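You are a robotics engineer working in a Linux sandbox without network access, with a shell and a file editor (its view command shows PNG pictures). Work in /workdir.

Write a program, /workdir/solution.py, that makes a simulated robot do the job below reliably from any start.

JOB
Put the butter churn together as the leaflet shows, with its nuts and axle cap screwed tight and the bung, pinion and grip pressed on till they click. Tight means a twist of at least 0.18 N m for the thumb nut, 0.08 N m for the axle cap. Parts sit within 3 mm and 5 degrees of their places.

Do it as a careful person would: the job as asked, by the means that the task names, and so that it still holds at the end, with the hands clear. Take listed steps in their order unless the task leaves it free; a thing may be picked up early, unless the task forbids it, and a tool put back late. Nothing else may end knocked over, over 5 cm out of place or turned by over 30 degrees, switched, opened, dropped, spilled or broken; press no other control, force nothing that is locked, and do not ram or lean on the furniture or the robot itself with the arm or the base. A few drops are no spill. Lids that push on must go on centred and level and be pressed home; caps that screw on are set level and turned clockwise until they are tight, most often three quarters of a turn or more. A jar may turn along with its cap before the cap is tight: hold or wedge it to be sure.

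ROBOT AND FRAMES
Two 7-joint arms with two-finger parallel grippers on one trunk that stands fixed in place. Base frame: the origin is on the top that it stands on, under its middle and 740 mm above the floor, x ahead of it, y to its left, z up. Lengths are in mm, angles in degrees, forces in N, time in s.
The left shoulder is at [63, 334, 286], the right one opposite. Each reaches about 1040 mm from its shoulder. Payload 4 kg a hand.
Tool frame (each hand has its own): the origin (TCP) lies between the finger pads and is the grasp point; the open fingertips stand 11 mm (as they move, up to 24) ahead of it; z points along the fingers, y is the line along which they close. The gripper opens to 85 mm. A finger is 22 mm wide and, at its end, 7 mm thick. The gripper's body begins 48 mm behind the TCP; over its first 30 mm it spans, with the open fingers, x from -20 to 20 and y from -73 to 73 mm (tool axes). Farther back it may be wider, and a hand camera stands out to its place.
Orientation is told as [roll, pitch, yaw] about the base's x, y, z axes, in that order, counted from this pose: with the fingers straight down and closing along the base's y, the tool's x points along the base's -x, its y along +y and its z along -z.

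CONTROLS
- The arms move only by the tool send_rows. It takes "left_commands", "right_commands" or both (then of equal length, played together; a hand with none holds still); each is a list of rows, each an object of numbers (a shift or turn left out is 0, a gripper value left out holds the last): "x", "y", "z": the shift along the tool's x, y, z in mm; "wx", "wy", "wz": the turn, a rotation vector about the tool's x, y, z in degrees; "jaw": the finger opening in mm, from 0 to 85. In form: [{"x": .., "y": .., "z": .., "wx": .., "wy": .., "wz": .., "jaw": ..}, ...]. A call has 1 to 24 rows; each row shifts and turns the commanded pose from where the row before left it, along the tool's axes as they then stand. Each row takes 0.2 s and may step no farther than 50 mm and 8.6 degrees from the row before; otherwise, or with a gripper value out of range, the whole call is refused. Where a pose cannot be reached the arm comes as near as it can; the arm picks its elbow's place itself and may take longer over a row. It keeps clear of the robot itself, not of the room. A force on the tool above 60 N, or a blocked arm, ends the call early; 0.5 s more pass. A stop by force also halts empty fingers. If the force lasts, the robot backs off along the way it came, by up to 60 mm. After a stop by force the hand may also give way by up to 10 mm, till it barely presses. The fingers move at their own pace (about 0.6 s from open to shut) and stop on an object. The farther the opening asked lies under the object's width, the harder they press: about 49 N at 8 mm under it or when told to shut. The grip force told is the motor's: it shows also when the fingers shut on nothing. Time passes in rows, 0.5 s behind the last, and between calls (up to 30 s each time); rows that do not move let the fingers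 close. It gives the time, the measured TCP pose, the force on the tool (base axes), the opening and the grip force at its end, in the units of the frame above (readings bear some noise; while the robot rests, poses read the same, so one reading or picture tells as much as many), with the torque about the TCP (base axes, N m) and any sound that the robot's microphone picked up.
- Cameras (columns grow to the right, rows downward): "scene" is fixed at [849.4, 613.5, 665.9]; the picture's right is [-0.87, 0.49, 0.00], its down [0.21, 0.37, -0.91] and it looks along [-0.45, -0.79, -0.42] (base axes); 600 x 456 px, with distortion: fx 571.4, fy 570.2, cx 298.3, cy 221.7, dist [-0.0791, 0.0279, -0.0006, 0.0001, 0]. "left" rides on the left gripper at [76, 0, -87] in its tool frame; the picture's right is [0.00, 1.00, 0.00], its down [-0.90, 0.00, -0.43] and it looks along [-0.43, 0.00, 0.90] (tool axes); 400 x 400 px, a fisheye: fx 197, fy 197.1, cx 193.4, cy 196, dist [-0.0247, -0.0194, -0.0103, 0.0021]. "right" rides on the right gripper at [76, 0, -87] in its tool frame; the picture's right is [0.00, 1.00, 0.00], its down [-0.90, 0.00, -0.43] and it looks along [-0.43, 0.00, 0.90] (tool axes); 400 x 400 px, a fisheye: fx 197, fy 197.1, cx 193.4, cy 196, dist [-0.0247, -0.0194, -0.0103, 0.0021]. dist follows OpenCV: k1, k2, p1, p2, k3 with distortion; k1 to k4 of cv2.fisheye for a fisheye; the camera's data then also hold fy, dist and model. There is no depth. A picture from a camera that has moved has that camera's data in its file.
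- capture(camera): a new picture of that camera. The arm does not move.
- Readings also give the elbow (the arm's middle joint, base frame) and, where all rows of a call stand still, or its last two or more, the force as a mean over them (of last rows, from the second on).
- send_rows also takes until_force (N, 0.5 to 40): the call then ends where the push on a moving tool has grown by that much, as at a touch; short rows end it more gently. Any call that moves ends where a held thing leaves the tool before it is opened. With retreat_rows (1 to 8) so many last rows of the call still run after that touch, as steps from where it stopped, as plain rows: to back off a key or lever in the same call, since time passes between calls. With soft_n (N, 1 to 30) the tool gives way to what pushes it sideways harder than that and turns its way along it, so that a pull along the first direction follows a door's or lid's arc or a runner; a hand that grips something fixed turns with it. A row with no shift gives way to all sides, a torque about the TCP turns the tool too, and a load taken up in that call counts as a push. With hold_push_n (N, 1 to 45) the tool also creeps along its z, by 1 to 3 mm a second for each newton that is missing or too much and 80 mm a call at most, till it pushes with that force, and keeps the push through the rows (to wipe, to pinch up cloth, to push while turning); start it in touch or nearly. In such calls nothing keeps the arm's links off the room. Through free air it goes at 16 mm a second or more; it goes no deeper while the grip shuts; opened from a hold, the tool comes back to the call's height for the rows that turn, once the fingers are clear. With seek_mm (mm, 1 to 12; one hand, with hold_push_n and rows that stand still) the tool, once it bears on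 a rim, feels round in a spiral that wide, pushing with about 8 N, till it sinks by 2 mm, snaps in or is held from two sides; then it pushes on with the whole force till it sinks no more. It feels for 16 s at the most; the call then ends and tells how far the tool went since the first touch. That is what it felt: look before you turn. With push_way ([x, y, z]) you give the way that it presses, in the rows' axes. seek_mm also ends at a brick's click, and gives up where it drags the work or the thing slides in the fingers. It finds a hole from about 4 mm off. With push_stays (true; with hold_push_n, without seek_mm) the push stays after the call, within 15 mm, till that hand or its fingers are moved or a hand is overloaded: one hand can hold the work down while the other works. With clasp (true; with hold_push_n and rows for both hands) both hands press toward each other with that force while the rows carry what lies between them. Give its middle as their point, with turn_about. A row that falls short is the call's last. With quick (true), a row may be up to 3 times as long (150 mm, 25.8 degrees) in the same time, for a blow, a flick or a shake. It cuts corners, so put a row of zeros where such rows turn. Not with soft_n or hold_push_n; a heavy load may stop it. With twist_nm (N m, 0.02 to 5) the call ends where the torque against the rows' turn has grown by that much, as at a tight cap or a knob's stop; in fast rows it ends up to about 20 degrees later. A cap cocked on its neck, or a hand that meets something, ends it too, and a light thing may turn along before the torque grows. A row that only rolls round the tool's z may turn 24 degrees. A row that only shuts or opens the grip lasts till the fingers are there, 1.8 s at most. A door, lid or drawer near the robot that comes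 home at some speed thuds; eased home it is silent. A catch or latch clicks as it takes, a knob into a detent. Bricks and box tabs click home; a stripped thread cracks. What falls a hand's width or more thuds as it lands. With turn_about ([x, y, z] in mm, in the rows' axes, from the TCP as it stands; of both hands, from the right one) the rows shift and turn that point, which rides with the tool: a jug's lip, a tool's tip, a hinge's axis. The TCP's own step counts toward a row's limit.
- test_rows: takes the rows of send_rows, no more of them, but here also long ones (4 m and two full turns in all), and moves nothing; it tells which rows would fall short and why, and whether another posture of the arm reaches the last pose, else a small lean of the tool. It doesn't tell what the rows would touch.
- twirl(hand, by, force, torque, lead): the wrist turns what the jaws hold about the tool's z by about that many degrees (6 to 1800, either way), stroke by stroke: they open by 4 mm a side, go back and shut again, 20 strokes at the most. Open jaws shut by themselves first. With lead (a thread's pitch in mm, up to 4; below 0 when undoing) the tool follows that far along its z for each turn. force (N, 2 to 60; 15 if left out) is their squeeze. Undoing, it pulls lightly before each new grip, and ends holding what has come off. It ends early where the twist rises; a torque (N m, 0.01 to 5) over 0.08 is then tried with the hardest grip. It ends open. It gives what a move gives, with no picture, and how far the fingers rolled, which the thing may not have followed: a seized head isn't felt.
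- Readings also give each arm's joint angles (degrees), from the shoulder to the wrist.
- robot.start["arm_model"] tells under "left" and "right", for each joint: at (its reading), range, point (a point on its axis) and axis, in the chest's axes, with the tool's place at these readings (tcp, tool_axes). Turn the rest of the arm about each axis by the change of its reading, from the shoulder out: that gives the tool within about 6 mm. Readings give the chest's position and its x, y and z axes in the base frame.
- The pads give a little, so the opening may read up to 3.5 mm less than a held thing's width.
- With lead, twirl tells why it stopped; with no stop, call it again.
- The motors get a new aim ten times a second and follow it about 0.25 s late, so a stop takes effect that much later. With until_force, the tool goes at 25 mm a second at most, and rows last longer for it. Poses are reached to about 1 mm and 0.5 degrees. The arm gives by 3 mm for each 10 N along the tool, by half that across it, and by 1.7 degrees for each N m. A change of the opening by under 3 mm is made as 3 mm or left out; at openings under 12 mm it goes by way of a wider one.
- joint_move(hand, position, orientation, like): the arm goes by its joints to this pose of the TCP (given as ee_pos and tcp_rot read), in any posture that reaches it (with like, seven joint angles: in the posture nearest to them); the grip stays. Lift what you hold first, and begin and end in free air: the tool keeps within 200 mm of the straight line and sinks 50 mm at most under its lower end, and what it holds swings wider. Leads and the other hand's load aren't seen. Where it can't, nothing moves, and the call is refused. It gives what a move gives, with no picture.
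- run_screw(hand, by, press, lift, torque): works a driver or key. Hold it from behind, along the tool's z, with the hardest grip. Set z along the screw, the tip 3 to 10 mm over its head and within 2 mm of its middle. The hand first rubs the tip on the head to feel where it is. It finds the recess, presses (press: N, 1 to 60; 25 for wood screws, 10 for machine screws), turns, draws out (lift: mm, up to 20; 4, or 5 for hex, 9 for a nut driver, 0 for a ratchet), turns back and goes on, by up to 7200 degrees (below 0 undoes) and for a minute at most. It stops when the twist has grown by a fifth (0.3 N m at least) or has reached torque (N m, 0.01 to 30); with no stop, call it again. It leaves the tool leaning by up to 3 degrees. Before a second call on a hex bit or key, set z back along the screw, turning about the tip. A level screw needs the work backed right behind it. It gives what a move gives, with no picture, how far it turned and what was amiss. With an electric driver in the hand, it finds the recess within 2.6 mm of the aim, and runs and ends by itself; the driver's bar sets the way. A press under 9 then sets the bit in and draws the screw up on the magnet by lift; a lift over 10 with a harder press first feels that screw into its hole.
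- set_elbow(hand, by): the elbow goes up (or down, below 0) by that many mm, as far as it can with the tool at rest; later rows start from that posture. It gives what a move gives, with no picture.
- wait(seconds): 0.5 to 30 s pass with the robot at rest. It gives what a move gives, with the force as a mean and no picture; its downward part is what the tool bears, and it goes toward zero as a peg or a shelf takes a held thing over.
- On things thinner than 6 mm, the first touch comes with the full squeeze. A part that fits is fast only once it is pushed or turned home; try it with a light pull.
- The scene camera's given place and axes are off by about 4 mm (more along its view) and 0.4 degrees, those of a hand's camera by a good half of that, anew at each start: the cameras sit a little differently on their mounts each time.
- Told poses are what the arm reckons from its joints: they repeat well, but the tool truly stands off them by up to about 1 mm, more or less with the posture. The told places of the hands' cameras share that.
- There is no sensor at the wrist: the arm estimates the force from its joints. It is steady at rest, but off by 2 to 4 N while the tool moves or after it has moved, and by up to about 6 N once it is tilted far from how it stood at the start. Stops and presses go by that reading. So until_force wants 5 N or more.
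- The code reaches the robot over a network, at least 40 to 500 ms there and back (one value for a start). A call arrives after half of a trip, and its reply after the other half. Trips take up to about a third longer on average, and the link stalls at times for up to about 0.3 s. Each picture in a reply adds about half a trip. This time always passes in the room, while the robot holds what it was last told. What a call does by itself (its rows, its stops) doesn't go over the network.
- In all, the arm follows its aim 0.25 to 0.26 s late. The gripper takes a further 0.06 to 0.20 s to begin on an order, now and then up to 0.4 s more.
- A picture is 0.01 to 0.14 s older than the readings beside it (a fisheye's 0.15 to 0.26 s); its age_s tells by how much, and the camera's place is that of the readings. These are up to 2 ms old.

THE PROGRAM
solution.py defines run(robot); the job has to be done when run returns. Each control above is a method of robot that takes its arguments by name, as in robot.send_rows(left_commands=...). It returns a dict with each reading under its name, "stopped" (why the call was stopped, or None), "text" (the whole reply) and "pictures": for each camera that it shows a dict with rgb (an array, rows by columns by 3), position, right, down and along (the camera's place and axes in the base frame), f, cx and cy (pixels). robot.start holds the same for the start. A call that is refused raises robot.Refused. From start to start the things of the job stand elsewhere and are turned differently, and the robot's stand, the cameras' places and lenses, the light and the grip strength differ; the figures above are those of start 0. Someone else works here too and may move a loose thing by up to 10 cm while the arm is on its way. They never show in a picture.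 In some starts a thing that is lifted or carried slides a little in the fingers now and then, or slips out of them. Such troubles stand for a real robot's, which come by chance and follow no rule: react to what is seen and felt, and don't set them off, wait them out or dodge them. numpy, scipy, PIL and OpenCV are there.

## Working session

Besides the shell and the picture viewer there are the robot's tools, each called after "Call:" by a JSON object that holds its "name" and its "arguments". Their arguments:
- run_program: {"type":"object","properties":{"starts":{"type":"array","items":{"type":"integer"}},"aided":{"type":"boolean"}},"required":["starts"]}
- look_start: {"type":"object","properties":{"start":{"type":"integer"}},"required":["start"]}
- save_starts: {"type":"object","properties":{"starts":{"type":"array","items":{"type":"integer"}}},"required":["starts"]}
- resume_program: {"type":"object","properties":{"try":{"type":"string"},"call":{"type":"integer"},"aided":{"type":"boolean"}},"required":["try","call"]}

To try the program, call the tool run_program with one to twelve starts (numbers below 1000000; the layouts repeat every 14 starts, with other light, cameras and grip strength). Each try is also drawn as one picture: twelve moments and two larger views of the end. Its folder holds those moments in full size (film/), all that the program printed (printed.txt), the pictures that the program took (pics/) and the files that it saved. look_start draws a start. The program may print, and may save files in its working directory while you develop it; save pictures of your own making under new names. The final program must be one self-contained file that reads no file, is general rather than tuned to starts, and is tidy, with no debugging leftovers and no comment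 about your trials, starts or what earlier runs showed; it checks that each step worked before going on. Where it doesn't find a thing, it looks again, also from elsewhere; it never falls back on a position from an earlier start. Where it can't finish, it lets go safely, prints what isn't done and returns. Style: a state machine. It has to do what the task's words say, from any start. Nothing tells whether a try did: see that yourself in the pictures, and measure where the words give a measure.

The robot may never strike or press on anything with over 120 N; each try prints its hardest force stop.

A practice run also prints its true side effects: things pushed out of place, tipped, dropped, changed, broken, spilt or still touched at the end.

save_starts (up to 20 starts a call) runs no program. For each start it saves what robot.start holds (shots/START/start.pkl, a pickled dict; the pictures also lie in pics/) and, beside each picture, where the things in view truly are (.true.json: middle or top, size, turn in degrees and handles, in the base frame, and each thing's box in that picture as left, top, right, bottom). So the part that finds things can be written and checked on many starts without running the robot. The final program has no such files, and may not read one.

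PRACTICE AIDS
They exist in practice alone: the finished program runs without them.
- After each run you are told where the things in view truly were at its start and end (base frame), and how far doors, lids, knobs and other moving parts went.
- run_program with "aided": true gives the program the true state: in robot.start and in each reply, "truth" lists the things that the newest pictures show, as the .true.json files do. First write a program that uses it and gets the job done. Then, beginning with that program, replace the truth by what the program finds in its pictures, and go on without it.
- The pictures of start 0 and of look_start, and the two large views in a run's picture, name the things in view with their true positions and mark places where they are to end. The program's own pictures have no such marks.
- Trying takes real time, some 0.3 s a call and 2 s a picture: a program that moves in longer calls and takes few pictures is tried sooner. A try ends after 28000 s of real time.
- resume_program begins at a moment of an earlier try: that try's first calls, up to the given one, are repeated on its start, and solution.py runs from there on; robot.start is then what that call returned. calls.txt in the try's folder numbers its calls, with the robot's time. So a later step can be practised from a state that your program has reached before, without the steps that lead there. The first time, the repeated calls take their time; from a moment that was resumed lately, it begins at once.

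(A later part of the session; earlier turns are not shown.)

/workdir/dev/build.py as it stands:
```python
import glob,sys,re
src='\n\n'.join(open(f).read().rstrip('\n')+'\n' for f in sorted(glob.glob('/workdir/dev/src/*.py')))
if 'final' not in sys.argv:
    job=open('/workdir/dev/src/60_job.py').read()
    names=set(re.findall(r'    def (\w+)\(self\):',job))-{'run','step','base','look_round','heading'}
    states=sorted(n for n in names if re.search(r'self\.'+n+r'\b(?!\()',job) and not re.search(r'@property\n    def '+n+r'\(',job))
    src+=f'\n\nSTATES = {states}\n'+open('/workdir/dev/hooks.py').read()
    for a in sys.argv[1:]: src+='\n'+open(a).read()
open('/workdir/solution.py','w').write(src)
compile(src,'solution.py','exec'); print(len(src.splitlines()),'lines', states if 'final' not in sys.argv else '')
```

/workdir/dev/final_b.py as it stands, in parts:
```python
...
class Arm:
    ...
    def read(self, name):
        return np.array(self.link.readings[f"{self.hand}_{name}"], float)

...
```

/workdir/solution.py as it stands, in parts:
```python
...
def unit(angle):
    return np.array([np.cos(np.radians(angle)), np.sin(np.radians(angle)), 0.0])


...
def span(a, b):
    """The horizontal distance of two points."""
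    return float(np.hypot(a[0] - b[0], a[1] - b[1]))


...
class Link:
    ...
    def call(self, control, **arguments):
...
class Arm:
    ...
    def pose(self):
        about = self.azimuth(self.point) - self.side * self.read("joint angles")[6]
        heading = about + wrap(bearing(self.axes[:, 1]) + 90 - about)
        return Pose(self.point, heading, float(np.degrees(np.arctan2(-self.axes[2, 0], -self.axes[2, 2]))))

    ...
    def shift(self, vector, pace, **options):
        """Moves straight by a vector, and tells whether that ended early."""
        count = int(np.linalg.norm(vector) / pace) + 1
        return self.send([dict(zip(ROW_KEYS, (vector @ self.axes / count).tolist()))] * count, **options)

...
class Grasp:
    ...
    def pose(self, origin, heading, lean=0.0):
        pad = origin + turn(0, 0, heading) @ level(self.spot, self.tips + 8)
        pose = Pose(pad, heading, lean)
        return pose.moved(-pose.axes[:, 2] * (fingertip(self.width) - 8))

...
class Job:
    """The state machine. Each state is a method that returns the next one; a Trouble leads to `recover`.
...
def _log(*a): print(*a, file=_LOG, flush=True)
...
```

```bash
cd /workdir; grep -v "^      \.\|^    fit\|^    look\|TRUTH" runs/048_start68/log.txt | cut -c1-200 | head -30; cat runs/048_start68/printed.txt
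```

```text
STEPS ['grip']
    mount [0.89, -1.81, 1.78, 0.14, 0.22, 0.08]
    mount [0.87, -1.82, 1.81, 0.14, 0.22, 0.08]
    search rack ['0.78@96,-627', '0.38@362,69', '0.24@110,-705', '0.23@24,-655']
next_step grip t=1850.8
find grip t=1850.8
    search_fallen ['0.86@404,-255', '0.61@410,-249', '0.56@350,-17', '0.52@278,-337', '0.52@332,-17', '0.51@36,-705']
    fallen 0.80 grip mid [ 404.1 -255.2   20. ] tilt 0 yaw 0 ERR [ 1.1 -0.2  0. ] true tilt 0
    fallen 0.80 grip mid [ 404.1 -255.2   20. ] tilt 0 yaw 0 ERR [ 1.1 -0.2  0. ] true tilt 0
    fallen 0.69 grip mid [344.3  -9.9   9.4] tilt 83 yaw 1 ERR [-58.7 245.1 -10.6] true tilt 0
    fallen 0.63 grip mid [344.  -12.4   9.4] tilt 83 yaw 12 ERR [-59.  242.6 -10.6] true tilt 0
    fallen 0.41 grip mid [  39.4 -709.    19.9] tilt 83 yaw -142 ERR [-363.6 -454.    -0.1] true tilt 0
    fallen 0.48 grip mid [  30.7 -689.3   19.9] tilt 83 yaw 159 ERR [-372.3 -434.3   -0.1] true tilt 0
  cpu 5.5
inspect grip t=1885.9
    search_fallen ['0.85@402,-255', '0.52@400,-261']
    fallen 0.62 grip mid [ 402.5 -255.8   20. ] tilt 0 yaw 0 ERR [-0.5 -0.8  0. ] true tilt 0
next_step grip t=1937.7
choose grip t=1937.7
take grip t=1937.7
    search grip ['0.90@404,-256', '-0.02@382,-276']
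    search grip ['0.82@402,-255']
carry grip t=1967.6
aim grip t=1973.0
    face_pin True wheel [ 190.5 -413.9  159. ] y12.5 ERR [ 2.5 -0.9  0. ] dy1.5
    face_pin True wheel [ 190.5 -413.9  159. ] y13.0 ERR [ 2.5 -0.9  0. ] dy2.0
insert grip t=1980.8
press grip t=1990.3
release grip t=2004.0
check grip t=2006.9
```

```bash
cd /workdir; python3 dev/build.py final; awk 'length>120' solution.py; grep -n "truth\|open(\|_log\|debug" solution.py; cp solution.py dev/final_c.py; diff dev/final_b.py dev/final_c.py
```

```text
1755 lines 
598c598
<     """Turns the wheel to where the top of its crank pin shows pale against the red, if it shows."""
---
>     """Turns the wheel to where the top of its crank pin shows pale against the red, and tells whether it shows."""
605c605,606
<     if contrast.max() > 0.15:
---
>     shows = contrast.max() > 0.15
>     if shows:
606a608
>     return shows
1453c1455
<         pose = arm.pose_for(spot + 8 * UP, arm.azimuth(spot) + np.clip(arm.twist, -110, 110))
---
>         pose = arm.pose_for(spot + 14 * UP, arm.azimuth(spot) + np.clip(arm.twist, -110, 110))
1456c1458
<         arm.lower(14)
---
>         arm.lower(28)
1563,1564c1565,1568
<         if self.step.kind == "grip":
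<             face_pin([sight], self.churn["wheel"])
---
>         if self.step.kind == "grip" and not face_pin([sight], self.churn["wheel"]):
>             arm.rise(60)
>             if not face_pin([arm.look()], self.churn["wheel"]):
>                 raise Trouble("the crank pin is not to be seen")
1615,1616d1618
<         if not self.felt_home and self.step.guide and self.troubles < TRIES // 2:
<             raise Trouble(f"the {self.step.kind} did not click")
```

Call:
{"name": "run_program", "arguments": {"starts": [84,85,86,87,88,89,90,91,92,93,94,95]}}

```text
start 84: the program ran to its end; ended at 1613 s after 659 calls; force stops 0; side effects: none; picture: runs/049_start84/film.png
truly, at the start (base frame, mm): churn base middle [220.0, -387.0, 96.0], turned 91.0 degrees; churn jar middle [113.0, -218.0, 48.0], turned 88.0 degrees; paddle dasher middle [140.0, -553.0, 85.0], turned 114.0 degrees; churn lid middle [174.0, -90.0, 13.0], turned 79.0 degrees; pillar middle [69.0, -693.0, 70.0], turned 69.0 degrees; pillar middle [88.0, -644.0, 70.0], turned 69.0 degrees; pillar middle [107.0, -596.0, 70.0], turned 69.0 degrees; gear bridge middle [316.0, -607.0, 10.0], turned 108.0 degrees; bearing bush middle [118.0, -684.0, 20.0], turned 69.0 degrees; gear wheel middle [295.0, -230.0, 12.0], turned 90.0 degrees; filler bung middle [137.0, -636.0, 20.0], turned 69.0 degrees; thumb nut middle [431.0, -421.0, 7.0], turned 75.0 degrees; thumb nut middle [379.0, -415.0, 7.0], turned 68.0 degrees; pinion middle [366.0, -334.0, 12.0], turned 91.0 degrees; axle cap middle [430.0, -352.0, 10.0], turned 119.0 degrees; crank grip middle [323.0, -146.0, 20.0], turned 58.0 degrees
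truly, at the end (base frame, mm): churn base middle [237.0, -387.0, 96.0], turned 91.0 degrees; churn jar middle [247.0, -387.0, 68.0], turned 162.0 degrees; paddle dasher middle [247.0, -388.0, 101.0], turned -175.0 degrees; churn lid middle [247.0, -388.0, 122.0], turned 91.0 degrees; pillar middle [181.0, -388.0, 80.0], turned 152.0 degrees; pillar middle [282.0, -325.0, 80.0], turned 147.0 degrees; pillar middle [284.0, -449.0, 80.0], turned 145.0 degrees; gear bridge middle [232.0, -388.0, 149.0], turned 91.0 degrees; bearing bush middle [247.0, -387.0, 149.0], turned 150.0 degrees; gear wheel middle [181.0, -388.0, 171.0], turned 90.0 degrees; filler bung middle [277.0, -387.0, 132.0], turned 115.0 degrees; thumb nut middle [283.0, -448.0, 157.0], turned 81.0 degrees; thumb nut middle [282.0, -324.0, 157.0], turned 71.0 degrees; pinion middle [247.0, -388.0, 171.0], turned 94.0 degrees; axle cap middle [181.0, -388.0, 188.0], turned 125.0 degrees; crank grip middle [181.0, -354.0, 187.0], turned -30.0 degrees

start 85: the program ran to its end; ended at 1768 s after 774 calls; force stops 0; side effects: none; picture: runs/049_start85/film.png
truly, at the start (base frame, mm): churn base middle [209.0, -387.0, 96.0], turned 93.0 degrees; churn jar middle [110.0, -191.0, 48.0], turned 95.0 degrees; paddle dasher middle [86.0, -553.0, 85.0], turned 121.0 degrees; churn lid middle [245.0, -103.0, 13.0], turned 88.0 degrees; pillar middle [33.0, -700.0, 70.0], turned 76.0 degrees; pillar middle [46.0, -650.0, 70.0], turned 76.0 degrees; pillar middle [59.0, -599.0, 70.0], turned 76.0 degrees; gear bridge middle [362.0, -648.0, 10.0], turned 96.0 degrees; bearing bush middle [80.0, -685.0, 20.0], turned 76.0 degrees; gear wheel middle [295.0, -230.0, 12.0], turned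 90.0 degrees; filler bung middle [93.0, -635.0, 20.0], turned 76.0 degrees; thumb nut middle [336.0, -489.0, 7.0], turned 79.0 degrees; thumb nut middle [364.0, -332.0, 7.0], turned 104.0 degrees; pinion middle [418.0, -427.0, 12.0], turned 89.0 degrees; axle cap middle [412.0, -359.0, 10.0], turned 76.0 degrees; crank grip middle [395.0, -216.0, 20.0], turned 104.0 degrees
truly, at the end (base frame, mm): churn base middle [243.0, -378.0, 96.0], turned 86.0 degrees; churn jar middle [253.0, -378.0, 68.0], turned 175.0 degrees; paddle dasher middle [253.0, -379.0, 101.0], turned -151.0 degrees; churn lid middle [253.0, -379.0, 122.0], turned 86.0 degrees; pillar middle [292.0, -319.0, 80.0], turned 174.0 degrees; pillar middle [188.0, -375.0, 80.0], turned 165.0 degrees; pillar middle [284.0, -443.0, 80.0], turned 162.0 degrees; gear bridge middle [239.0, -378.0, 149.0], turned 86.0 degrees; bearing bush middle [254.0, -379.0, 149.0], turned 159.0 degrees; gear wheel middle [188.0, -375.0, 171.0], turned 85.0 degrees; filler bung middle [283.0, -381.0, 131.0], turned 105.0 degrees; thumb nut middle [293.0, -319.0, 157.0], turned 86.0 degrees; thumb nut middle [285.0, -443.0, 157.0], turned 56.0 degrees; pinion middle [253.0, -380.0, 171.0], turned 112.0 degrees; axle cap middle [188.0, -375.0, 188.0], turned 77.0 degrees; crank grip middle [190.0, -341.0, 187.0], turned 18.0 degrees
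take: the pinion slipped out of the fingers

start 86: the program ran to its end; ended at 1800 s after 875 calls; force stops 0; side effects: none; picture: runs/049_start86/film.png
truly, at the start (base frame, mm): churn base middle [210.0, -395.0, 96.0], turned 90.0 degrees; churn jar middle [93.0, -204.0, 48.0], turned 63.0 degrees; paddle dasher middle [132.0, -561.0, 85.0], turned 111.0 degrees; churn lid middle [246.0, -104.0, 13.0], turned 93.0 degrees; pillar middle [55.0, -698.0, 70.0], turned 66.0 degrees; pillar middle [76.0, -650.0, 70.0], turned 66.0 degrees; pillar middle [97.0, -603.0, 70.0], turned 66.0 degrees; gear bridge middle [295.0, -607.0, 10.0], turned 79.0 degrees; bearing bush middle [104.0, -691.0, 20.0], turned 66.0 degrees; gear wheel middle [246.0, -236.0, 12.0], turned 84.0 degrees; filler bung middle [125.0, -643.0, 20.0], turned 66.0 degrees; thumb nut middle [361.0, -487.0, 7.0], turned 80.0 degrees; thumb nut middle [381.0, -417.0, 7.0], turned 91.0 degrees; pinion middle [350.0, -361.0, 12.0], turned 111.0 degrees; axle cap middle [424.0, -318.0, 10.0], turned 129.0 degrees; crank grip middle [371.0, -218.0, 20.0], turned 77.0 degrees
truly, at the end (base frame, mm): churn base middle [242.0, -387.0, 96.0], turned 81.0 degrees; churn jar middle [251.0, -388.0, 68.0], turned 130.0 degrees; paddle dasher middle [252.0, -389.0, 101.0], turned -177.0 degrees; churn lid middle [252.0, -389.0, 122.0], turned 82.0 degrees; pillar middle [187.0, -378.0, 80.0], turned 138.0 degrees; pillar middle [278.0, -456.0, 80.0], turned 143.0 degrees; pillar middle [296.0, -332.0, 80.0], turned 137.0 degrees; gear bridge middle [238.0, -387.0, 149.0], turned 81.0 degrees; bearing bush middle [252.0, -389.0, 149.0], turned 135.0 degrees; gear wheel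 middle [187.0, -379.0, 171.0], turned 80.0 degrees; filler bung middle [282.0, -393.0, 131.0], turned 92.0 degrees; thumb nut middle [278.0, -455.0, 157.0], turned 77.0 degrees; thumb nut middle [297.0, -333.0, 157.0], turned 83.0 degrees; pinion middle [252.0, -390.0, 171.0], turned 108.0 degrees; axle cap middle [187.0, -379.0, 188.0], turned 120.0 degrees; crank grip middle [193.0, -346.0, 187.0], turned -2.0 degrees
take: the bridge slipped out of the fingers
take: the wheel slipped out of the fingers
take: the wheel slipped out of the fingers
carry: the wheel slipped out of the fingers

start 87: the program ran to its end; ended at 1547 s after 731 calls; force stops 0; side effects: none; picture: runs/049_start87/film.png
truly, at the start (base frame, mm): churn base middle [227.0, -389.0, 96.0], turned 85.0 degrees; churn jar middle [170.0, -225.0, 48.0], turned 86.0 degrees; paddle dasher middle [53.0, -500.0, 85.0], turned 134.0 degrees; churn lid middle [185.0, -96.0, 13.0], turned 70.0 degrees; pillar middle [36.0, -656.0, 70.0], turned 89.0 degrees; pillar middle [37.0, -604.0, 70.0], turned 89.0 degrees; pillar middle [37.0, -552.0, 70.0], turned 89.0 degrees; gear bridge middle [270.0, -645.0, 10.0], turned 124.0 degrees; bearing bush middle [79.0, -630.0, 20.0], turned 89.0 degrees; gear wheel middle [295.0, -230.0, 12.0], turned 90.0 degrees; filler bung middle [79.0, -578.0, 20.0], turned 89.0 degrees; thumb nut middle [418.0, -383.0, 7.0], turned 67.0 degrees; thumb nut middle [387.0, -501.0, 7.0], turned 120.0 degrees; pinion middle [346.0, -320.0, 12.0], turned 88.0 degrees; axle cap middle [391.0, -246.0, 10.0], turned 70.0 degrees; crank grip middle [328.0, -111.0, 20.0], turned 125.0 degrees
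truly, at the end (base frame, mm): churn base middle [239.0, -390.0, 96.0], turned 85.0 degrees; churn jar middle [249.0, -390.0, 68.0], turned 157.0 degrees; paddle dasher middle [249.0, -390.0, 101.0], turned -102.0 degrees; churn lid middle [250.0, -390.0, 122.0], turned 86.0 degrees; pillar middle [184.0, -385.0, 80.0], turned 177.0 degrees; pillar middle [290.0, -331.0, 80.0], turned 178.0 degrees; pillar middle [280.0, -455.0, 80.0], turned 175.0 degrees; gear bridge middle [235.0, -389.0, 149.0], turned 85.0 degrees; bearing bush middle [249.0, -390.0, 149.0], turned 179.0 degrees; gear wheel middle [184.0, -386.0, 171.0], turned 85.0 degrees; filler bung middle [280.0, -392.0, 131.0], turned 111.0 degrees; thumb nut middle [290.0, -331.0, 157.0], turned 60.0 degrees; thumb nut middle [280.0, -455.0, 157.0], turned 124.0 degrees; pinion middle [250.0, -390.0, 171.0], turned 142.0 degrees; axle cap middle [184.0, -385.0, 188.0], turned 53.0 degrees; crank grip middle [186.0, -352.0, 187.0], turned 29.0 degrees
aim: the bush slipped out of the fingers
the bush is not home yet: 1.5 mm high, 0.5 mm aside, 0.0 degrees askew
the wheel is not home yet: 0.0 mm high, 0.1 mm aside, 12.9 degrees askew

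start 88: the program ran to its end; ended at 1555 s after 698 calls; force stops 0; side effects: none; picture: runs/049_start88/film.png
truly, at the start (base frame, mm): churn base middle [209.0, -391.0, 96.0], turned 91.0 degrees; churn jar middle [119.0, -204.0, 48.0], turned 84.0 degrees; paddle dasher middle [54.0, -551.0, 85.0], turned 159.0 degrees; churn lid middle [283.0, -103.0, 13.0], turned 73.0 degrees; pillar middle [103.0, -700.0, 70.0], turned 114.0 degrees; pillar middle [82.0, -652.0, 70.0], turned 114.0 degrees; pillar middle [61.0, -604.0, 70.0], turned 114.0 degrees; gear bridge middle [365.0, -643.0, 10.0], turned 97.0 degrees; bearing bush middle [131.0, -659.0, 20.0], turned 114.0 degrees; gear wheel middle [258.0, -236.0, 12.0], turned 92.0 degrees; filler bung middle [110.0, -611.0, 20.0], turned 114.0 degrees; thumb nut middle [322.0, -515.0, 7.0], turned 103.0 degrees; thumb nut middle [374.0, -432.0, 7.0], turned 67.0 degrees; pinion middle [382.0, -364.0, 12.0], turned 108.0 degrees; axle cap middle [400.0, -239.0, 10.0], turned 101.0 degrees; crank grip middle [391.0, -143.0, 20.0], turned 89.0 degrees
truly, at the end (base frame, mm): churn base middle [237.0, -388.0, 96.0], turned 90.0 degrees; churn jar middle [248.0, -389.0, 68.0], turned 166.0 degrees; paddle dasher middle [248.0, -389.0, 101.0], turned -105.0 degrees; churn lid middle [248.0, -389.0, 122.0], turned 90.0 degrees; pillar middle [283.0, -450.0, 80.0], turned -163.0 degrees; pillar middle [182.0, -388.0, 80.0], turned -160.0 degrees; pillar middle [284.0, -326.0, 80.0], turned -150.0 degrees; gear bridge middle [233.0, -389.0, 149.0], turned 90.0 degrees; bearing bush middle [248.0, -389.0, 149.0], turned -169.0 degrees; gear wheel middle [182.0, -388.0, 171.0],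 turned 90.0 degrees; filler bung middle [278.0, -389.0, 131.0], turned 113.0 degrees; thumb nut middle [283.0, -451.0, 157.0], turned -180.0 degrees; thumb nut middle [284.0, -327.0, 157.0], turned 73.0 degrees; pinion middle [248.0, -389.0, 171.0], turned 113.0 degrees; axle cap middle [182.0, -388.0, 188.0], turned 88.0 degrees; crank grip middle [182.0, -354.0, 187.0], turned 9.0 degrees

start 89: the program ran to its end; ended at 1700 s after 680 calls; force stops 0; side effects: none; picture: runs/049_start89/film.png
truly, at the start (base frame, mm): churn base middle [210.0, -395.0, 96.0], turned 90.0 degrees; churn jar middle [81.0, -206.0, 48.0], turned 87.0 degrees; paddle dasher middle [109.0, -558.0, 85.0], turned 122.0 degrees; churn lid middle [215.0, -98.0, 13.0], turned 100.0 degrees; pillar middle [61.0, -707.0, 70.0], turned 77.0 degrees; pillar middle [72.0, -656.0, 70.0], turned 77.0 degrees; pillar middle [83.0, -605.0, 70.0], turned 77.0 degrees; gear bridge middle [262.0, -644.0, 10.0], turned 95.0 degrees; bearing bush middle [107.0, -690.0, 20.0], turned 77.0 degrees; gear wheel middle [288.0, -234.0, 12.0], turned 93.0 degrees; filler bung middle [119.0, -640.0, 20.0], turned 77.0 degrees; thumb nut middle [322.0, -525.0, 7.0], turned 87.0 degrees; thumb nut middle [326.0, -356.0, 7.0], turned 64.0 degrees; pinion middle [427.0, -414.0, 12.0], turned 83.0 degrees; axle cap middle [417.0, -327.0, 10.0], turned 103.0 degrees; crank grip middle [369.0, -252.0, 20.0], turned 78.0 degrees
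truly, at the end (base frame, mm): churn base middle [243.0, -385.0, 96.0], turned 80.0 degrees; churn jar middle [254.0, -387.0, 68.0], turned 145.0 degrees; paddle dasher middle [254.0, -387.0, 101.0], turned -172.0 degrees; churn lid middle [254.0, -387.0, 122.0], turned 79.0 degrees; pillar middle [189.0, -376.0, 80.0], turned 157.0 degrees; pillar middle [299.0, -333.0, 80.0], turned 155.0 degrees; pillar middle [277.0, -454.0, 80.0], turned 152.0 degrees; gear bridge middle [239.0, -385.0, 149.0], turned 79.0 degrees; bearing bush middle [254.0, -387.0, 149.0], turned 150.0 degrees; gear wheel middle [189.0, -376.0, 171.0], turned 79.0 degrees; filler bung middle [284.0, -393.0, 131.0], turned 106.0 degrees; thumb nut middle [300.0, -333.0, 157.0], turned 100.0 degrees; thumb nut middle [277.0, -455.0, 157.0], turned 42.0 degrees; pinion middle [254.0, -387.0, 171.0], turned 85.0 degrees; axle cap middle [189.0, -375.0, 188.0], turned 94.0 degrees; crank grip middle [195.0, -342.0, 187.0], turned 4.0 degrees

start 90: the program ran to its end; ended at 1586 s after 721 calls; force stops 1, the hardest at 60 N; side effects: none; picture: runs/049_start90/film.png
truly, at the start (base frame, mm): churn base middle [203.0, -387.0, 96.0], turned 94.0 degrees; churn jar middle [80.0, -207.0, 48.0], turned 91.0 degrees; paddle dasher middle [112.0, -563.0, 85.0], turned 136.0 degrees; churn lid middle [175.0, -83.0, 13.0], turned 82.0 degrees; pillar middle [99.0, -719.0, 70.0], turned 91.0 degrees; pillar middle [99.0, -667.0, 70.0], turned 91.0 degrees; pillar middle [98.0, -615.0, 70.0], turned 91.0 degrees; gear bridge middle [287.0, -650.0, 10.0], turned 66.0 degrees; bearing bush middle [141.0, -692.0, 20.0], turned 91.0 degrees; gear wheel middle [295.0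, -230.0, 12.0], turned 90.0 degrees; filler bung middle [140.0, -640.0, 20.0], turned 91.0 degrees; thumb nut middle [407.0, -475.0, 7.0], turned 120.0 degrees; thumb nut middle [237.0, -512.0, 7.0], turned 98.0 degrees; pinion middle [369.0, -356.0, 12.0], turned 86.0 degrees; axle cap middle [432.0, -306.0, 10.0], turned 87.0 degrees; crank grip middle [435.0, -234.0, 20.0], turned 100.0 degrees
truly, at the end (base frame, mm): churn base middle [246.0, -374.0, 96.0], turned 83.0 degrees; churn jar middle [256.0, -375.0, 68.0], turned 141.0 degrees; paddle dasher middle [256.0, -375.0, 101.0], turned -153.0 degrees; churn lid middle [256.0, -375.0, 122.0], turned 83.0 degrees; pillar middle [191.0, -368.0, 80.0], turned 170.0 degrees; pillar middle [284.0, -441.0, 80.0], turned 171.0 degrees; pillar middle [298.0, -318.0, 80.0], turned 169.0 degrees; gear bridge middle [242.0, -374.0, 149.0], turned 83.0 degrees; bearing bush middle [256.0, -375.0, 149.0], turned 162.0 degrees; gear wheel middle [191.0, -368.0, 171.0], turned 84.0 degrees; filler bung middle [286.0, -379.0, 131.0], turned 110.0 degrees; thumb nut middle [299.0, -318.0, 157.0], turned 142.0 degrees; thumb nut middle [285.0, -441.0, 157.0], turned 144.0 degrees; pinion middle [256.0, -375.0, 171.0], turned 113.0 degrees; axle cap middle [191.0, -368.0, 188.0], turned 79.0 degrees; crank grip middle [195.0, -334.0, 187.0], turned 29.0 degrees
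pull_base: stopped in row 2 (right hand): the force on the tool passed its limit at 60 N (the readings are from after the stop); the commanded pose is now the measured one
take: the nut is not where it should be

start 91: the program ran to its end; ended at 1819 s after 842 calls; force stops 0; side effects: none; picture: runs/049_start91/film.png
truly, at the start (base frame, mm): churn base middle [211.0, -386.0, 96.0], turned 94.0 degrees; churn jar middle [92.0, -205.0, 48.0], turned 95.0 degrees; paddle dasher middle [49.0, -546.0, 85.0], turned 162.0 degrees; churn lid middle [200.0, -78.0, 13.0], turned 91.0 degrees; pillar middle [107.0, -691.0, 70.0], turned 117.0 degrees; pillar middle [83.0, -645.0, 70.0], turned 117.0 degrees; pillar middle [60.0, -599.0, 70.0], turned 117.0 degrees; gear bridge middle [356.0, -642.0, 10.0], turned 89.0 degrees; bearing bush middle [133.0, -649.0, 20.0], turned 117.0 degrees; gear wheel middle [295.0, -230.0, 12.0], turned 90.0 degrees; filler bung middle [109.0, -602.0, 20.0], turned 117.0 degrees; thumb nut middle [326.0, -528.0, 7.0], turned 80.0 degrees; thumb nut middle [392.0, -493.0, 7.0], turned 99.0 degrees; pinion middle [391.0, -365.0, 12.0], turned 104.0 degrees; axle cap middle [404.0, -239.0, 10.0], turned 88.0 degrees; crank grip middle [375.0, -183.0, 20.0], turned 93.0 degrees
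truly, at the end (base frame, mm): churn base middle [237.0, -383.0, 96.0], turned 94.0 degrees; churn jar middle [247.0, -382.0, 68.0], turned -180.0 degrees; paddle dasher middle [248.0, -383.0, 101.0], turned -97.0 degrees; churn lid middle [248.0, -383.0, 122.0], turned 94.0 degrees; pillar middle [287.0, -442.0, 80.0], turned -156.0 degrees; pillar middle [182.0, -387.0, 80.0], turned -152.0 degrees; pillar middle [279.0, -318.0, 80.0], turned -137.0 degrees; gear bridge middle [233.0, -384.0, 149.0], turned 94.0 degrees; bearing bush middle [248.0, -383.0, 149.0], turned -161.0 degrees; gear wheel middle [182.0, -388.0, 171.0], turned 94.0 degrees; filler bung middle [278.0, -380.0, 131.0], turned 121.0 degrees; thumb nut middle [279.0, -318.0, 157.0], turned 97.0 degrees; thumb nut middle [287.0, -442.0, 157.0], turned -139.0 degrees; pinion middle [248.0, -384.0, 171.0], turned 117.0 degrees; axle cap middle [182.0, -387.0, 188.0], turned 79.0 degrees; crank grip middle [180.0, -354.0, 187.0], turned 27.0 degrees
take: the jar is not where it should be
carry: the nut slipped out of the fingers
the wheel is not home yet: 0.0 mm high, 0.7 mm aside, 6.2 degrees askew

start 92: the program ran to its end; ended at 1578 s after 685 calls; force stops 0; side effects: none; picture: runs/049_start92/film.png
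truly, at the start (base frame, mm): churn base middle [210.0, -345.0, 96.0], turned 90.0 degrees; churn jar middle [83.0, -178.0, 48.0], turned 67.0 degrees; paddle dasher middle [142.0, -494.0, 85.0], turned 142.0 degrees; churn lid middle [153.0, -41.0, 13.0], turned 98.0 degrees; pillar middle [145.0, -650.0, 70.0], turned 97.0 degrees; pillar middle [139.0, -599.0, 70.0], turned 97.0 degrees; pillar middle [133.0, -547.0, 70.0], turned 97.0 degrees; gear bridge middle [298.0, -611.0, 10.0], turned 82.0 degrees; bearing bush middle [184.0, -620.0, 20.0], turned 97.0 degrees; gear wheel middle [275.0, -187.0, 12.0], turned 93.0 degrees; filler bung middle [178.0, -568.0, 20.0], turned 97.0 degrees; thumb nut middle [323.0, -477.0, 7.0], turned 95.0 degrees; thumb nut middle [336.0, -287.0, 7.0], turned 58.0 degrees; pinion middle [400.0, -279.0, 12.0], turned 111.0 degrees; axle cap middle [378.0, -225.0, 10.0], turned 85.0 degrees; crank grip middle [307.0, -68.0, 20.0], turned 56.0 degrees
truly, at the end (base frame, mm): churn base middle [256.0, -342.0, 96.0], turned 86.0 degrees; churn jar middle [266.0, -342.0, 68.0], turned 151.0 degrees; paddle dasher middle [266.0, -343.0, 101.0], turned -152.0 degrees; churn lid middle [266.0, -343.0, 122.0], turned 85.0 degrees; pillar middle [297.0, -407.0, 80.0], turned 171.0 degrees; pillar middle [200.0, -338.0, 80.0], turned 169.0 degrees; pillar middle [306.0, -283.0, 80.0], turned 165.0 degrees; gear bridge middle [252.0, -341.0, 149.0], turned 85.0 degrees; bearing bush middle [266.0, -343.0, 149.0], turned 159.0 degrees; gear wheel middle [201.0, -338.0, 171.0], turned 86.0 degrees; filler bung middle [296.0, -345.0, 131.0], turned 106.0 degrees; thumb nut middle [297.0, -407.0, 157.0], turned 106.0 degrees; thumb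 nut middle [306.0, -284.0, 157.0], turned 23.0 degrees; pinion middle [266.0, -343.0, 171.0], turned 109.0 degrees; axle cap middle [201.0, -338.0, 188.0], turned 64.0 degrees; crank grip middle [203.0, -304.0, 187.0], turned -44.0 degrees

start 93: the program ran to its end; ended at 1525 s after 690 calls; force stops 0; side effects: none; picture: runs/049_start93/film.png
truly, at the start (base frame, mm): churn base middle [210.0, -395.0, 96.0], turned 90.0 degrees; churn jar middle [83.0, -196.0, 48.0], turned 72.0 degrees; paddle dasher middle [102.0, -560.0, 85.0], turned 124.0 degrees; churn lid middle [261.0, -102.0, 13.0], turned 108.0 degrees; pillar middle [59.0, -711.0, 70.0], turned 79.0 degrees; pillar middle [69.0, -659.0, 70.0], turned 79.0 degrees; pillar middle [78.0, -608.0, 70.0], turned 79.0 degrees; gear bridge middle [303.0, -646.0, 10.0], turned 89.0 degrees; bearing bush middle [105.0, -693.0, 20.0], turned 79.0 degrees; gear wheel middle [300.0, -240.0, 12.0], turned 89.0 degrees; filler bung middle [115.0, -642.0, 20.0], turned 79.0 degrees; thumb nut middle [239.0, -524.0, 7.0], turned 125.0 degrees; thumb nut middle [350.0, -413.0, 7.0], turned 57.0 degrees; pinion middle [332.0, -330.0, 12.0], turned 90.0 degrees; axle cap middle [386.0, -268.0, 10.0], turned 125.0 degrees; crank grip middle [382.0, -177.0, 20.0], turned 86.0 degrees
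truly, at the end (base frame, mm): churn base middle [242.0, -388.0, 96.0], turned 83.0 degrees; churn jar middle [252.0, -388.0, 68.0], turned 131.0 degrees; paddle dasher middle [252.0, -388.0, 101.0], turned -163.0 degrees; churn lid middle [252.0, -388.0, 122.0], turned 82.0 degrees; pillar middle [280.0, -455.0, 80.0], turned 169.0 degrees; pillar middle [186.0, -380.0, 80.0], turned 161.0 degrees; pillar middle [295.0, -333.0, 80.0], turned 160.0 degrees; gear bridge middle [237.0, -387.0, 149.0], turned 83.0 degrees; bearing bush middle [252.0, -389.0, 149.0], turned 158.0 degrees; gear wheel middle [187.0, -381.0, 171.0], turned 82.0 degrees; filler bung middle [282.0, -392.0, 131.0], turned 102.0 degrees; thumb nut middle [295.0, -332.0, 157.0], turned 180.0 degrees; thumb nut middle [279.0, -455.0, 157.0], turned 50.0 degrees; pinion middle [252.0, -389.0, 171.0], turned 83.0 degrees; axle cap middle [187.0, -381.0, 188.0], turned 107.0 degrees; crank grip middle [191.0, -347.0, 187.0], turned 3.0 degrees

start 94: the program ran to its end; ended at 1542 s after 691 calls; force stops 0; side effects: none; picture: runs/049_start94/film.png
truly, at the start (base frame, mm): churn base middle [231.0, -388.0, 96.0], turned 95.0 degrees; churn jar middle [76.0, -202.0, 48.0], turned 72.0 degrees; paddle dasher middle [69.0, -536.0, 85.0], turned 153.0 degrees; churn lid middle [313.0, -96.0, 13.0], turned 85.0 degrees; pillar middle [103.0, -689.0, 70.0], turned 108.0 degrees; pillar middle [87.0, -639.0, 70.0], turned 108.0 degrees; pillar middle [71.0, -590.0, 70.0], turned 108.0 degrees; gear bridge middle [273.0, -640.0, 10.0], turned 84.0 degrees; bearing bush middle [135.0, -651.0, 20.0], turned 108.0 degrees; gear wheel middle [295.0, -230.0, 12.0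], turned 90.0 degrees; filler bung middle [119.0, -601.0, 20.0], turned 108.0 degrees; thumb nut middle [422.0, -443.0, 7.0], turned 120.0 degrees; thumb nut middle [358.0, -489.0, 7.0], turned 91.0 degrees; pinion middle [378.0, -361.0, 12.0], turned 65.0 degrees; axle cap middle [402.0, -284.0, 10.0], turned 113.0 degrees; crank grip middle [383.0, -233.0, 20.0], turned 74.0 degrees
truly, at the end (base frame, mm): churn base middle [234.0, -388.0, 96.0], turned 95.0 degrees; churn jar middle [245.0, -388.0, 68.0], turned 135.0 degrees; paddle dasher middle [245.0, -388.0, 101.0], turned -103.0 degrees; churn lid middle [245.0, -388.0, 122.0], turned 95.0 degrees; pillar middle [286.0, -446.0, 80.0], turned -171.0 degrees; pillar middle [274.0, -322.0, 80.0], turned -162.0 degrees; pillar middle [179.0, -394.0, 80.0], turned -159.0 degrees; gear bridge middle [230.0, -389.0, 149.0], turned 95.0 degrees; bearing bush middle [245.0, -388.0, 149.0], turned -171.0 degrees; gear wheel middle [179.0, -393.0, 171.0], turned 94.0 degrees; filler bung middle [275.0, -385.0, 131.0], turned 121.0 degrees; thumb nut middle [286.0, -446.0, 157.0], turned 131.0 degrees; thumb nut middle [275.0, -322.0, 157.0], turned 112.0 degrees; pinion middle [245.0, -389.0, 171.0], turned 88.0 degrees; axle cap middle [179.0, -393.0, 188.0], turned 143.0 degrees; crank grip middle [177.0, -360.0, 187.0], turned 11.0 degrees
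the wheel is not home yet: 0.0 mm high, 0.4 mm aside, 5.7 degrees askew

start 95: the program ran to its end; ended at 1503 s after 711 calls; force stops 0; side effects: none; picture: runs/049_start95/film.png
truly, at the start (base frame, mm): churn base middle [225.0, -387.0, 96.0], turned 85.0 degrees; churn jar middle [103.0, -190.0, 48.0], turned 70.0 degrees; paddle dasher middle [74.0, -538.0, 85.0], turned 143.0 degrees; churn lid middle [240.0, -95.0, 13.0], turned 92.0 degrees; pillar middle [82.0, -694.0, 70.0], turned 98.0 degrees; pillar middle [74.0, -643.0, 70.0], turned 98.0 degrees; pillar middle [67.0, -591.0, 70.0], turned 98.0 degrees; gear bridge middle [315.0, -633.0, 10.0], turned 114.0 degrees; bearing bush middle [120.0, -663.0, 20.0], turned 98.0 degrees; gear wheel middle [295.0, -230.0, 12.0], turned 90.0 degrees; filler bung middle [112.0, -611.0, 20.0], turned 98.0 degrees; thumb nut middle [420.0, -439.0, 7.0], turned 74.0 degrees; thumb nut middle [358.0, -424.0, 7.0], turned 100.0 degrees; pinion middle [371.0, -333.0, 12.0], turned 116.0 degrees; axle cap middle [385.0, -266.0, 10.0], turned 70.0 degrees; crank grip middle [405.0, -207.0, 20.0], turned 112.0 degrees
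truly, at the end (base frame, mm): churn base middle [239.0, -388.0, 96.0], turned 85.0 degrees; churn jar middle [249.0, -389.0, 68.0], turned 150.0 degrees; paddle dasher middle [249.0, -389.0, 101.0], turned -130.0 degrees; churn lid middle [250.0, -389.0, 122.0], turned 85.0 degrees; pillar middle [278.0, -454.0, 80.0], turned 178.0 degrees; pillar middle [184.0, -383.0, 80.0], turned 179.0 degrees; pillar middle [290.0, -330.0, 80.0], turned 179.0 degrees; gear bridge middle [235.0, -388.0, 149.0], turned 85.0 degrees; bearing bush middle [249.0, -389.0, 149.0], turned 174.0 degrees; gear wheel middle [184.0, -383.0, 171.0], turned 83.0 degrees; filler bung middle [279.0, -392.0, 131.0], turned 112.0 degrees; thumb nut middle [290.0, -330.0, 157.0], turned 75.0 degrees; thumb nut middle [279.0, -454.0, 157.0], turned 58.0 degrees; pinion middle [249.0, -390.0, 171.0], turned 111.0 degrees; axle cap middle [184.0, -382.0, 188.0], turned 56.0 degrees; crank grip middle [188.0, -349.0, 187.0], turned 37.0 degrees
take: the wheel slipped out of the fingers
```

```bash
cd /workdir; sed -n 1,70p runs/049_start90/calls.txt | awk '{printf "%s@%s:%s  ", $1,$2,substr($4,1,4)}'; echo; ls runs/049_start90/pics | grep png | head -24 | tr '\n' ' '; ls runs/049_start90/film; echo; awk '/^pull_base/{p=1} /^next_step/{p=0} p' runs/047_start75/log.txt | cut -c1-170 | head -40
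```

```text
1@4.8:send  2@5.8:send  3@9.8:send  4@10.8:send  5@11.6:send  6@11.6:capt  7@13.8:send  8@14.8:send  9@15.6:send  10@15.7:capt  11@18.2:send  12@19.1:send  13@19.9:send  14@20.0:capt  15@22.5:send  16@23.5:send  17@24.3:send  18@24.4:capt  19@26.4:send  20@27.4:send  21@28.2:send  22@28.3:capt  23@34.5:send  24@35.5:send  25@36.3:send  26@36.4:capt  27@41.7:send  28@42.9:send  29@43.7:send  30@43.8:capt  31@44.7:send  32@50.1:send  33@51.3:send  34@53.5:send  35@54.7:send  36@55.9:send  37@57.1:send  38@58.3:send  39@59.5:send  40@60.7:send  41@61.5:send  42@63.7:send  43@64.7:send  44@65.5:send  45@65.6:capt  46@67.2:send  47@68.5:send  48@69.2:send  49@69.3:capt  50@70.2:send  51@75.6:send  52@76.8:send  53@79.0:send  54@80.2:send  55@81.4:send  56@82.7:send  57@85.3:send  58@86.3:send  59@87.5:send  60@88.3:send  61@88.4:capt  62@89.3:send  63@94.7:send  64@95.9:send  65@98.0:send  66@99.2:send  67@100.3:send  68@101.1:send  69@103.3:send  70@104.3:send  
000_left.png 000_right.png 000_scene.png 008_right.png 012_right.png 017_right.png 022_right.png 026_right.png 031_right.png 036_right.png 054_right.png 059_right.png 074_right.png 087_right.png 095_left.png 099_left.png 104_left.png 108_left.png 114_left.png 125_left.png 130_left.png 142_right.png 147_right.png 153_right.png 00_0s.png
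01_42s.png
02_95s.png
03_139s.png
04_222s.png
05_311s.png
06_485s.png
07_675s.png
08_906s.png
09_1087s.png
10_1351s.png
11_1586s.png

pull_base jar t=81.3
      . 84.2 send_10  [ 259.6 -396.   239.3] h0.3 l22.1 F[2.4 0.  0.6] w0.0 q[-22, 9, -11, 6, 8]
      . 85.5 send_3  [ 260.  -395.3  199.9] h-0.3 l22.1 F[0.6 0.5 2.1] w0.0 q[-21, 13, -11, 6, 7]
      . 86.4 send_1  [ 259.9 -395.3  200.3] h-0.3 l21.9 F[0.7 0.2 1.7] w0.0 q[-21, 13, -11, 6, 7]
    look #8 
    fit 0.66/741 moved [-0.2  0.2  0. ] base [ 219.  -395.1    0. ] y0.0 ERR [-1.4 -0.1  0. ] dy0.0
      . 87.8 send_1  [ 258.4 -394.7  189.8] h0.2 l22.0 F[ 2.3 -0.1  0.4] w0.0 q[-21, 14, -11, 7, 6]
      . 93.3 send_24 {'until_force': 7.0} [ 258.6 -394.8   73.5] h0.2 l22.0 F[ 0.8 -0.6  1.1] w0.0 q[-19, 30, -10, 12, 0]
      . 94.6 send_3 {'until_force': 7.0} [ 259.  -395.    58.8] h0.2 l21.9 F[ 0.6 -0.9  0.3] w0.0 q[-19, 32, -9, 13, -1]
      . 96.9 send_8 {'until_force': 7.0} [ 258.5 -395.5   46.2] h0.2 l22.0 F[ 1.  -0.6  0.7] w0.0 q[-18, 34, -8, 14, -2] stopped in row 8 (right hand): 
      . 98.3 send_3  [ 266.3 -395.    46.7] h0.2 l22.3 F[-3.3  0.2  1.5] w0.0 q[-18, 35, -8, 13, -2]
      . 99.6 send_3  [ 268.  -395.    47.3] h-0.0 l23.7 F[-15.5  -1.7   6.7] w0.0 q[-18, 36, -8, 13, -2]
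      . 100.9 send_3  [ 274.7 -394.4   48.9] h0.0 l24.1 F[-18.7  -0.7   9.7] w0.0 q[-17, 36, -9, 12, -2]
      . 102.3 send_3  [ 284.6 -394.1   50.6] h-0.1 l24.3 F[-19.6  -0.1  14.4] w0.0 q[-17, 36, -9, 12, -2]
      . 103.4 send_2  [ 298.7 -395.3   51.1] h-0.1 l23.2 F[-11.   -0.5  12.5] w0.0 q[-17, 37, -9, 12, -2]
      . 104.7 send_3  [ 290.  -394.5   51. ] h0.2 l21.9 F[1.2 0.3 1.4] w0.0 q[-17, 35, -9, 12, -1]
      . 105.7 send_1  [ 293.3 -395.4   70.7] h0.2 l22.1 F[0.9 1.6 0. ] w0.0 q[-18, 33, -9, 12, -1]
      . 108.0 send_8  [ 253.5 -394.8  239.8] h0.1 l0.0 F[ 1.  -0.3  1.2] w40.1 q[-26, -10, -6, -1, 21]
      . 109.1 send_2  [ 252.8 -395.2  239.2] h-0.0 l0.0 F[ 0.1 -0.7  0.7] w40.1 q[-26, -10, -6, -1, 21]
      . 110.0 send_1  [ 252.8 -395.1  239.2] h0.0 l0.0 F[ 0.2 -1.1  0.9] w40.1 q[-26, -10, -6, -1, 21]
    look #9 
    fit 0.79/671 moved [-0.1 -3.3  0. ] base [ 250.6 -388.4    0. ] y-9.7 ERR [-0.6 -0.6  0. ] dy0.3
```

```bash
cd /workdir; python3 - <<'E'
s=open('dev/endcheck46.py').read()
a=s.index('R={'); b=s.index('rods=')
R='''R={
84:dict(base=(237,-387,91),jar=(247,-387),dasher=(247,-388),lid=(247,-388,91),pil=[(181,-388),(282,-325),(284,-449)],bridge=(232,-388,91),bush=(247,-387),wheel=(181,-388,90),bung=(277,-387),nuts=[(283,-448),(282,-324)],pinion=(247,-388),cap=(181,-388),grip=(181,-354)),
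85:dict(base=(243,-378,86),jar=(253,-378),dasher=(253,-379),lid=(253,-379,86),pil=[(292,-319),(188,-375),(284,-443)],bridge=(239,-378,86),bush=(254,-379),wheel=(188,-375,85),bung=(283,-381),nuts=[(293,-319),(285,-443)],pinion=(253,-380),cap=(188,-375),grip=(190,-341)),
86:dict(base=(242,-387,81),jar=(251,-388),dasher=(252,-389),lid=(252,-389,82),pil=[(187,-378),(278,-456),(296,-332)],bridge=(238,-387,81),bush=(252,-389),wheel=(187,-379,80),bung=(282,-393),nuts=[(278,-455),(297,-333)],pinion=(252,-390),cap=(187,-379),grip=(193,-346)),
87:dict(base=(239,-390,85),jar=(249,-390),dasher=(249,-390),lid=(250,-390,86),pil=[(184,-385),(290,-331),(280,-455)],bridge=(235,-389,85),bush=(249,-390),wheel=(184,-386,85),bung=(280,-392),nuts=[(290,-331),(280,-455)],pinion=(250,-390),cap=(184,-385),grip=(186,-352)),
88:dict(base=(237,-388,90),jar=(248,-389),dasher=(248,-389),lid=(248,-389,90),pil=[(283,-450),(182,-388),(284,-326)],bridge=(233,-389,90),bush=(248,-389),wheel=(182,-388,90),bung=(278,-389),nuts=[(283,-451),(284,-327)],pinion=(248,-389),cap=(182,-388),grip=(182,-354)),
89:dict(base=(243,-385,80),jar=(254,-387),dasher=(254,-387),lid=(254,-387,79),pil=[(189,-376),(299,-333),(277,-454)],bridge=(239,-385,79),bush=(254,-387),wheel=(189,-376,79),bung=(284,-393),nuts=[(300,-333),(277,-455)],pinion=(254,-387),cap=(189,-375),grip=(195,-342)),
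90:dict(base=(246,-374,83),jar=(256,-375),dasher=(256,-375),lid=(256,-375,83),pil=[(191,-368),(284,-441),(298,-318)],bridge=(242,-374,83),bush=(256,-375),wheel=(191,-368,84),bung=(286,-379),nuts=[(299,-318),(285,-441)],pinion=(256,-375),cap=(191,-368),grip=(195,-334)),
91:dict(base=(237,-383,94),jar=(247,-382),dasher=(248,-383),lid=(248,-383,94),pil=[(287,-442),(182,-387),(279,-318)],bridge=(233,-384,94),bush=(248,-383),wheel=(182,-388,94),bung=(278,-380),nuts=[(279,-318),(287,-442)],pinion=(248,-384),cap=(182,-387),grip=(180,-354)),
92:dict(base=(256,-342,86),jar=(266,-342),dasher=(266,-343),lid=(266,-343,85),pil=[(297,-407),(200,-338),(306,-283)],bridge=(252,-341,85),bush=(266,-343),wheel=(201,-338,86),bung=(296,-345),nuts=[(297,-407),(306,-284)],pinion=(266,-343),cap=(201,-338),grip=(203,-304)),
93:dict(base=(242,-388,83),jar=(252,-388),dasher=(252,-388),lid=(252,-388,82),pil=[(280,-455),(186,-380),(295,-333)],bridge=(237,-387,83),bush=(252,-389),wheel=(187,-381,82),bung=(282,-392),nuts=[(295,-332),(279,-455)],pinion=(252,-389),cap=(187,-381),grip=(191,-347)),
94:dict(base=(234,-388,95),jar=(245,-388),dasher=(245,-388),lid=(245,-388,95),pil=[(286,-446),(274,-322),(179,-394)],bridge=(230,-389,95),bush=(245,-388),wheel=(179,-393,94),bung=(275,-385),nuts=[(286,-446),(275,-322)],pinion=(245,-389),cap=(179,-393),grip=(177,-360)),
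95:dict(base=(239,-388,85),jar=(249,-389),dasher=(249,-389),lid=(250,-389,85),pil=[(278,-454),(184,-383),(290,-330)],bridge=(235,-388,85),bush=(249,-389),wheel=(184,-383,83),bung=(279,-392),nuts=[(290,-330),(279,-454)],pinion=(249,-390),cap=(184,-382),grip=(188,-349)),
}
'''
exec(s[:a]+R+s[b:])
E
```

```text
84 worst offset bridge 1.4 mm turn lid/bridge/wheel [0, 0, -1]
85 worst offset pil 1.3 mm turn lid/bridge/wheel [0, 0, -1]
86 worst offset pil 1.5 mm turn lid/bridge/wheel [1, 0, -1]
87 worst offset bung 1.7 mm turn lid/bridge/wheel [1, 0, 0]
88 worst offset nut 1.4 mm turn lid/bridge/wheel [0, 0, 0]
89 worst offset bung 1.6 mm turn lid/bridge/wheel [-1, -1, -1]
90 worst offset pil 1.3 mm turn lid/bridge/wheel [0, 0, 1]
91 worst offset pinion 1.8 mm turn lid/bridge/wheel [0, 0, 0]
92 worst offset pil 0.9 mm turn lid/bridge/wheel [-1, -1, 0]
93 worst offset pil 1.8 mm turn lid/bridge/wheel [-1, 0, -1]
94 worst offset pinion 2.0 mm turn lid/bridge/wheel [0, 0, -1]
95 worst offset pil 1.5 mm turn lid/bridge/wheel [0, 0, -2]
```

View /workdir/runs/049_start90/film.png

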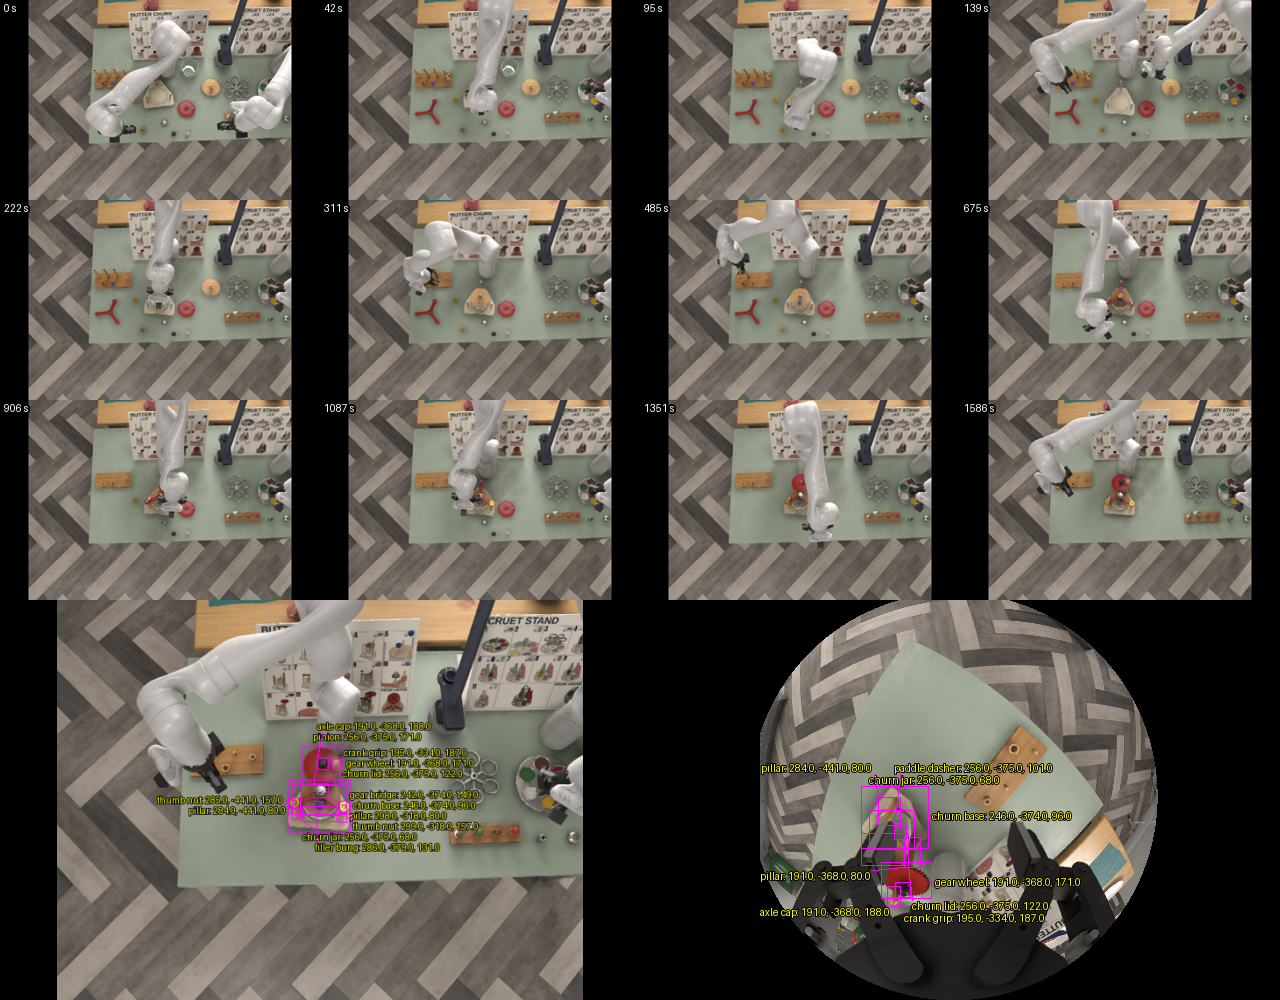

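```bash
cd /workdir; cat > dev/pulltest.py <<'E'
def run(robot):
    j = _J[0] = Job(robot); arm = j.arm = j.right
    j.link.call('wait', seconds=0.5)
    def show():
        for t in robot.capture(camera='right')['truth']:
            if t['name'] in _NAMES and (t['name'] == 'churn base' or span(t['centre'], arm.point) < 130): _log('   ', t['name'], t['centre'], t['yaw'], t['tilt'])
    show()
    forward = unit(arm.pose.heading)
    try:
        for _ in range(4):
            arm.shift(forward * 10, 4); show()
    except Trouble as e: _log(e)
E
python3 dev/build.py dev/pulltest.py >/dev/null
```

```text
(no output)
```

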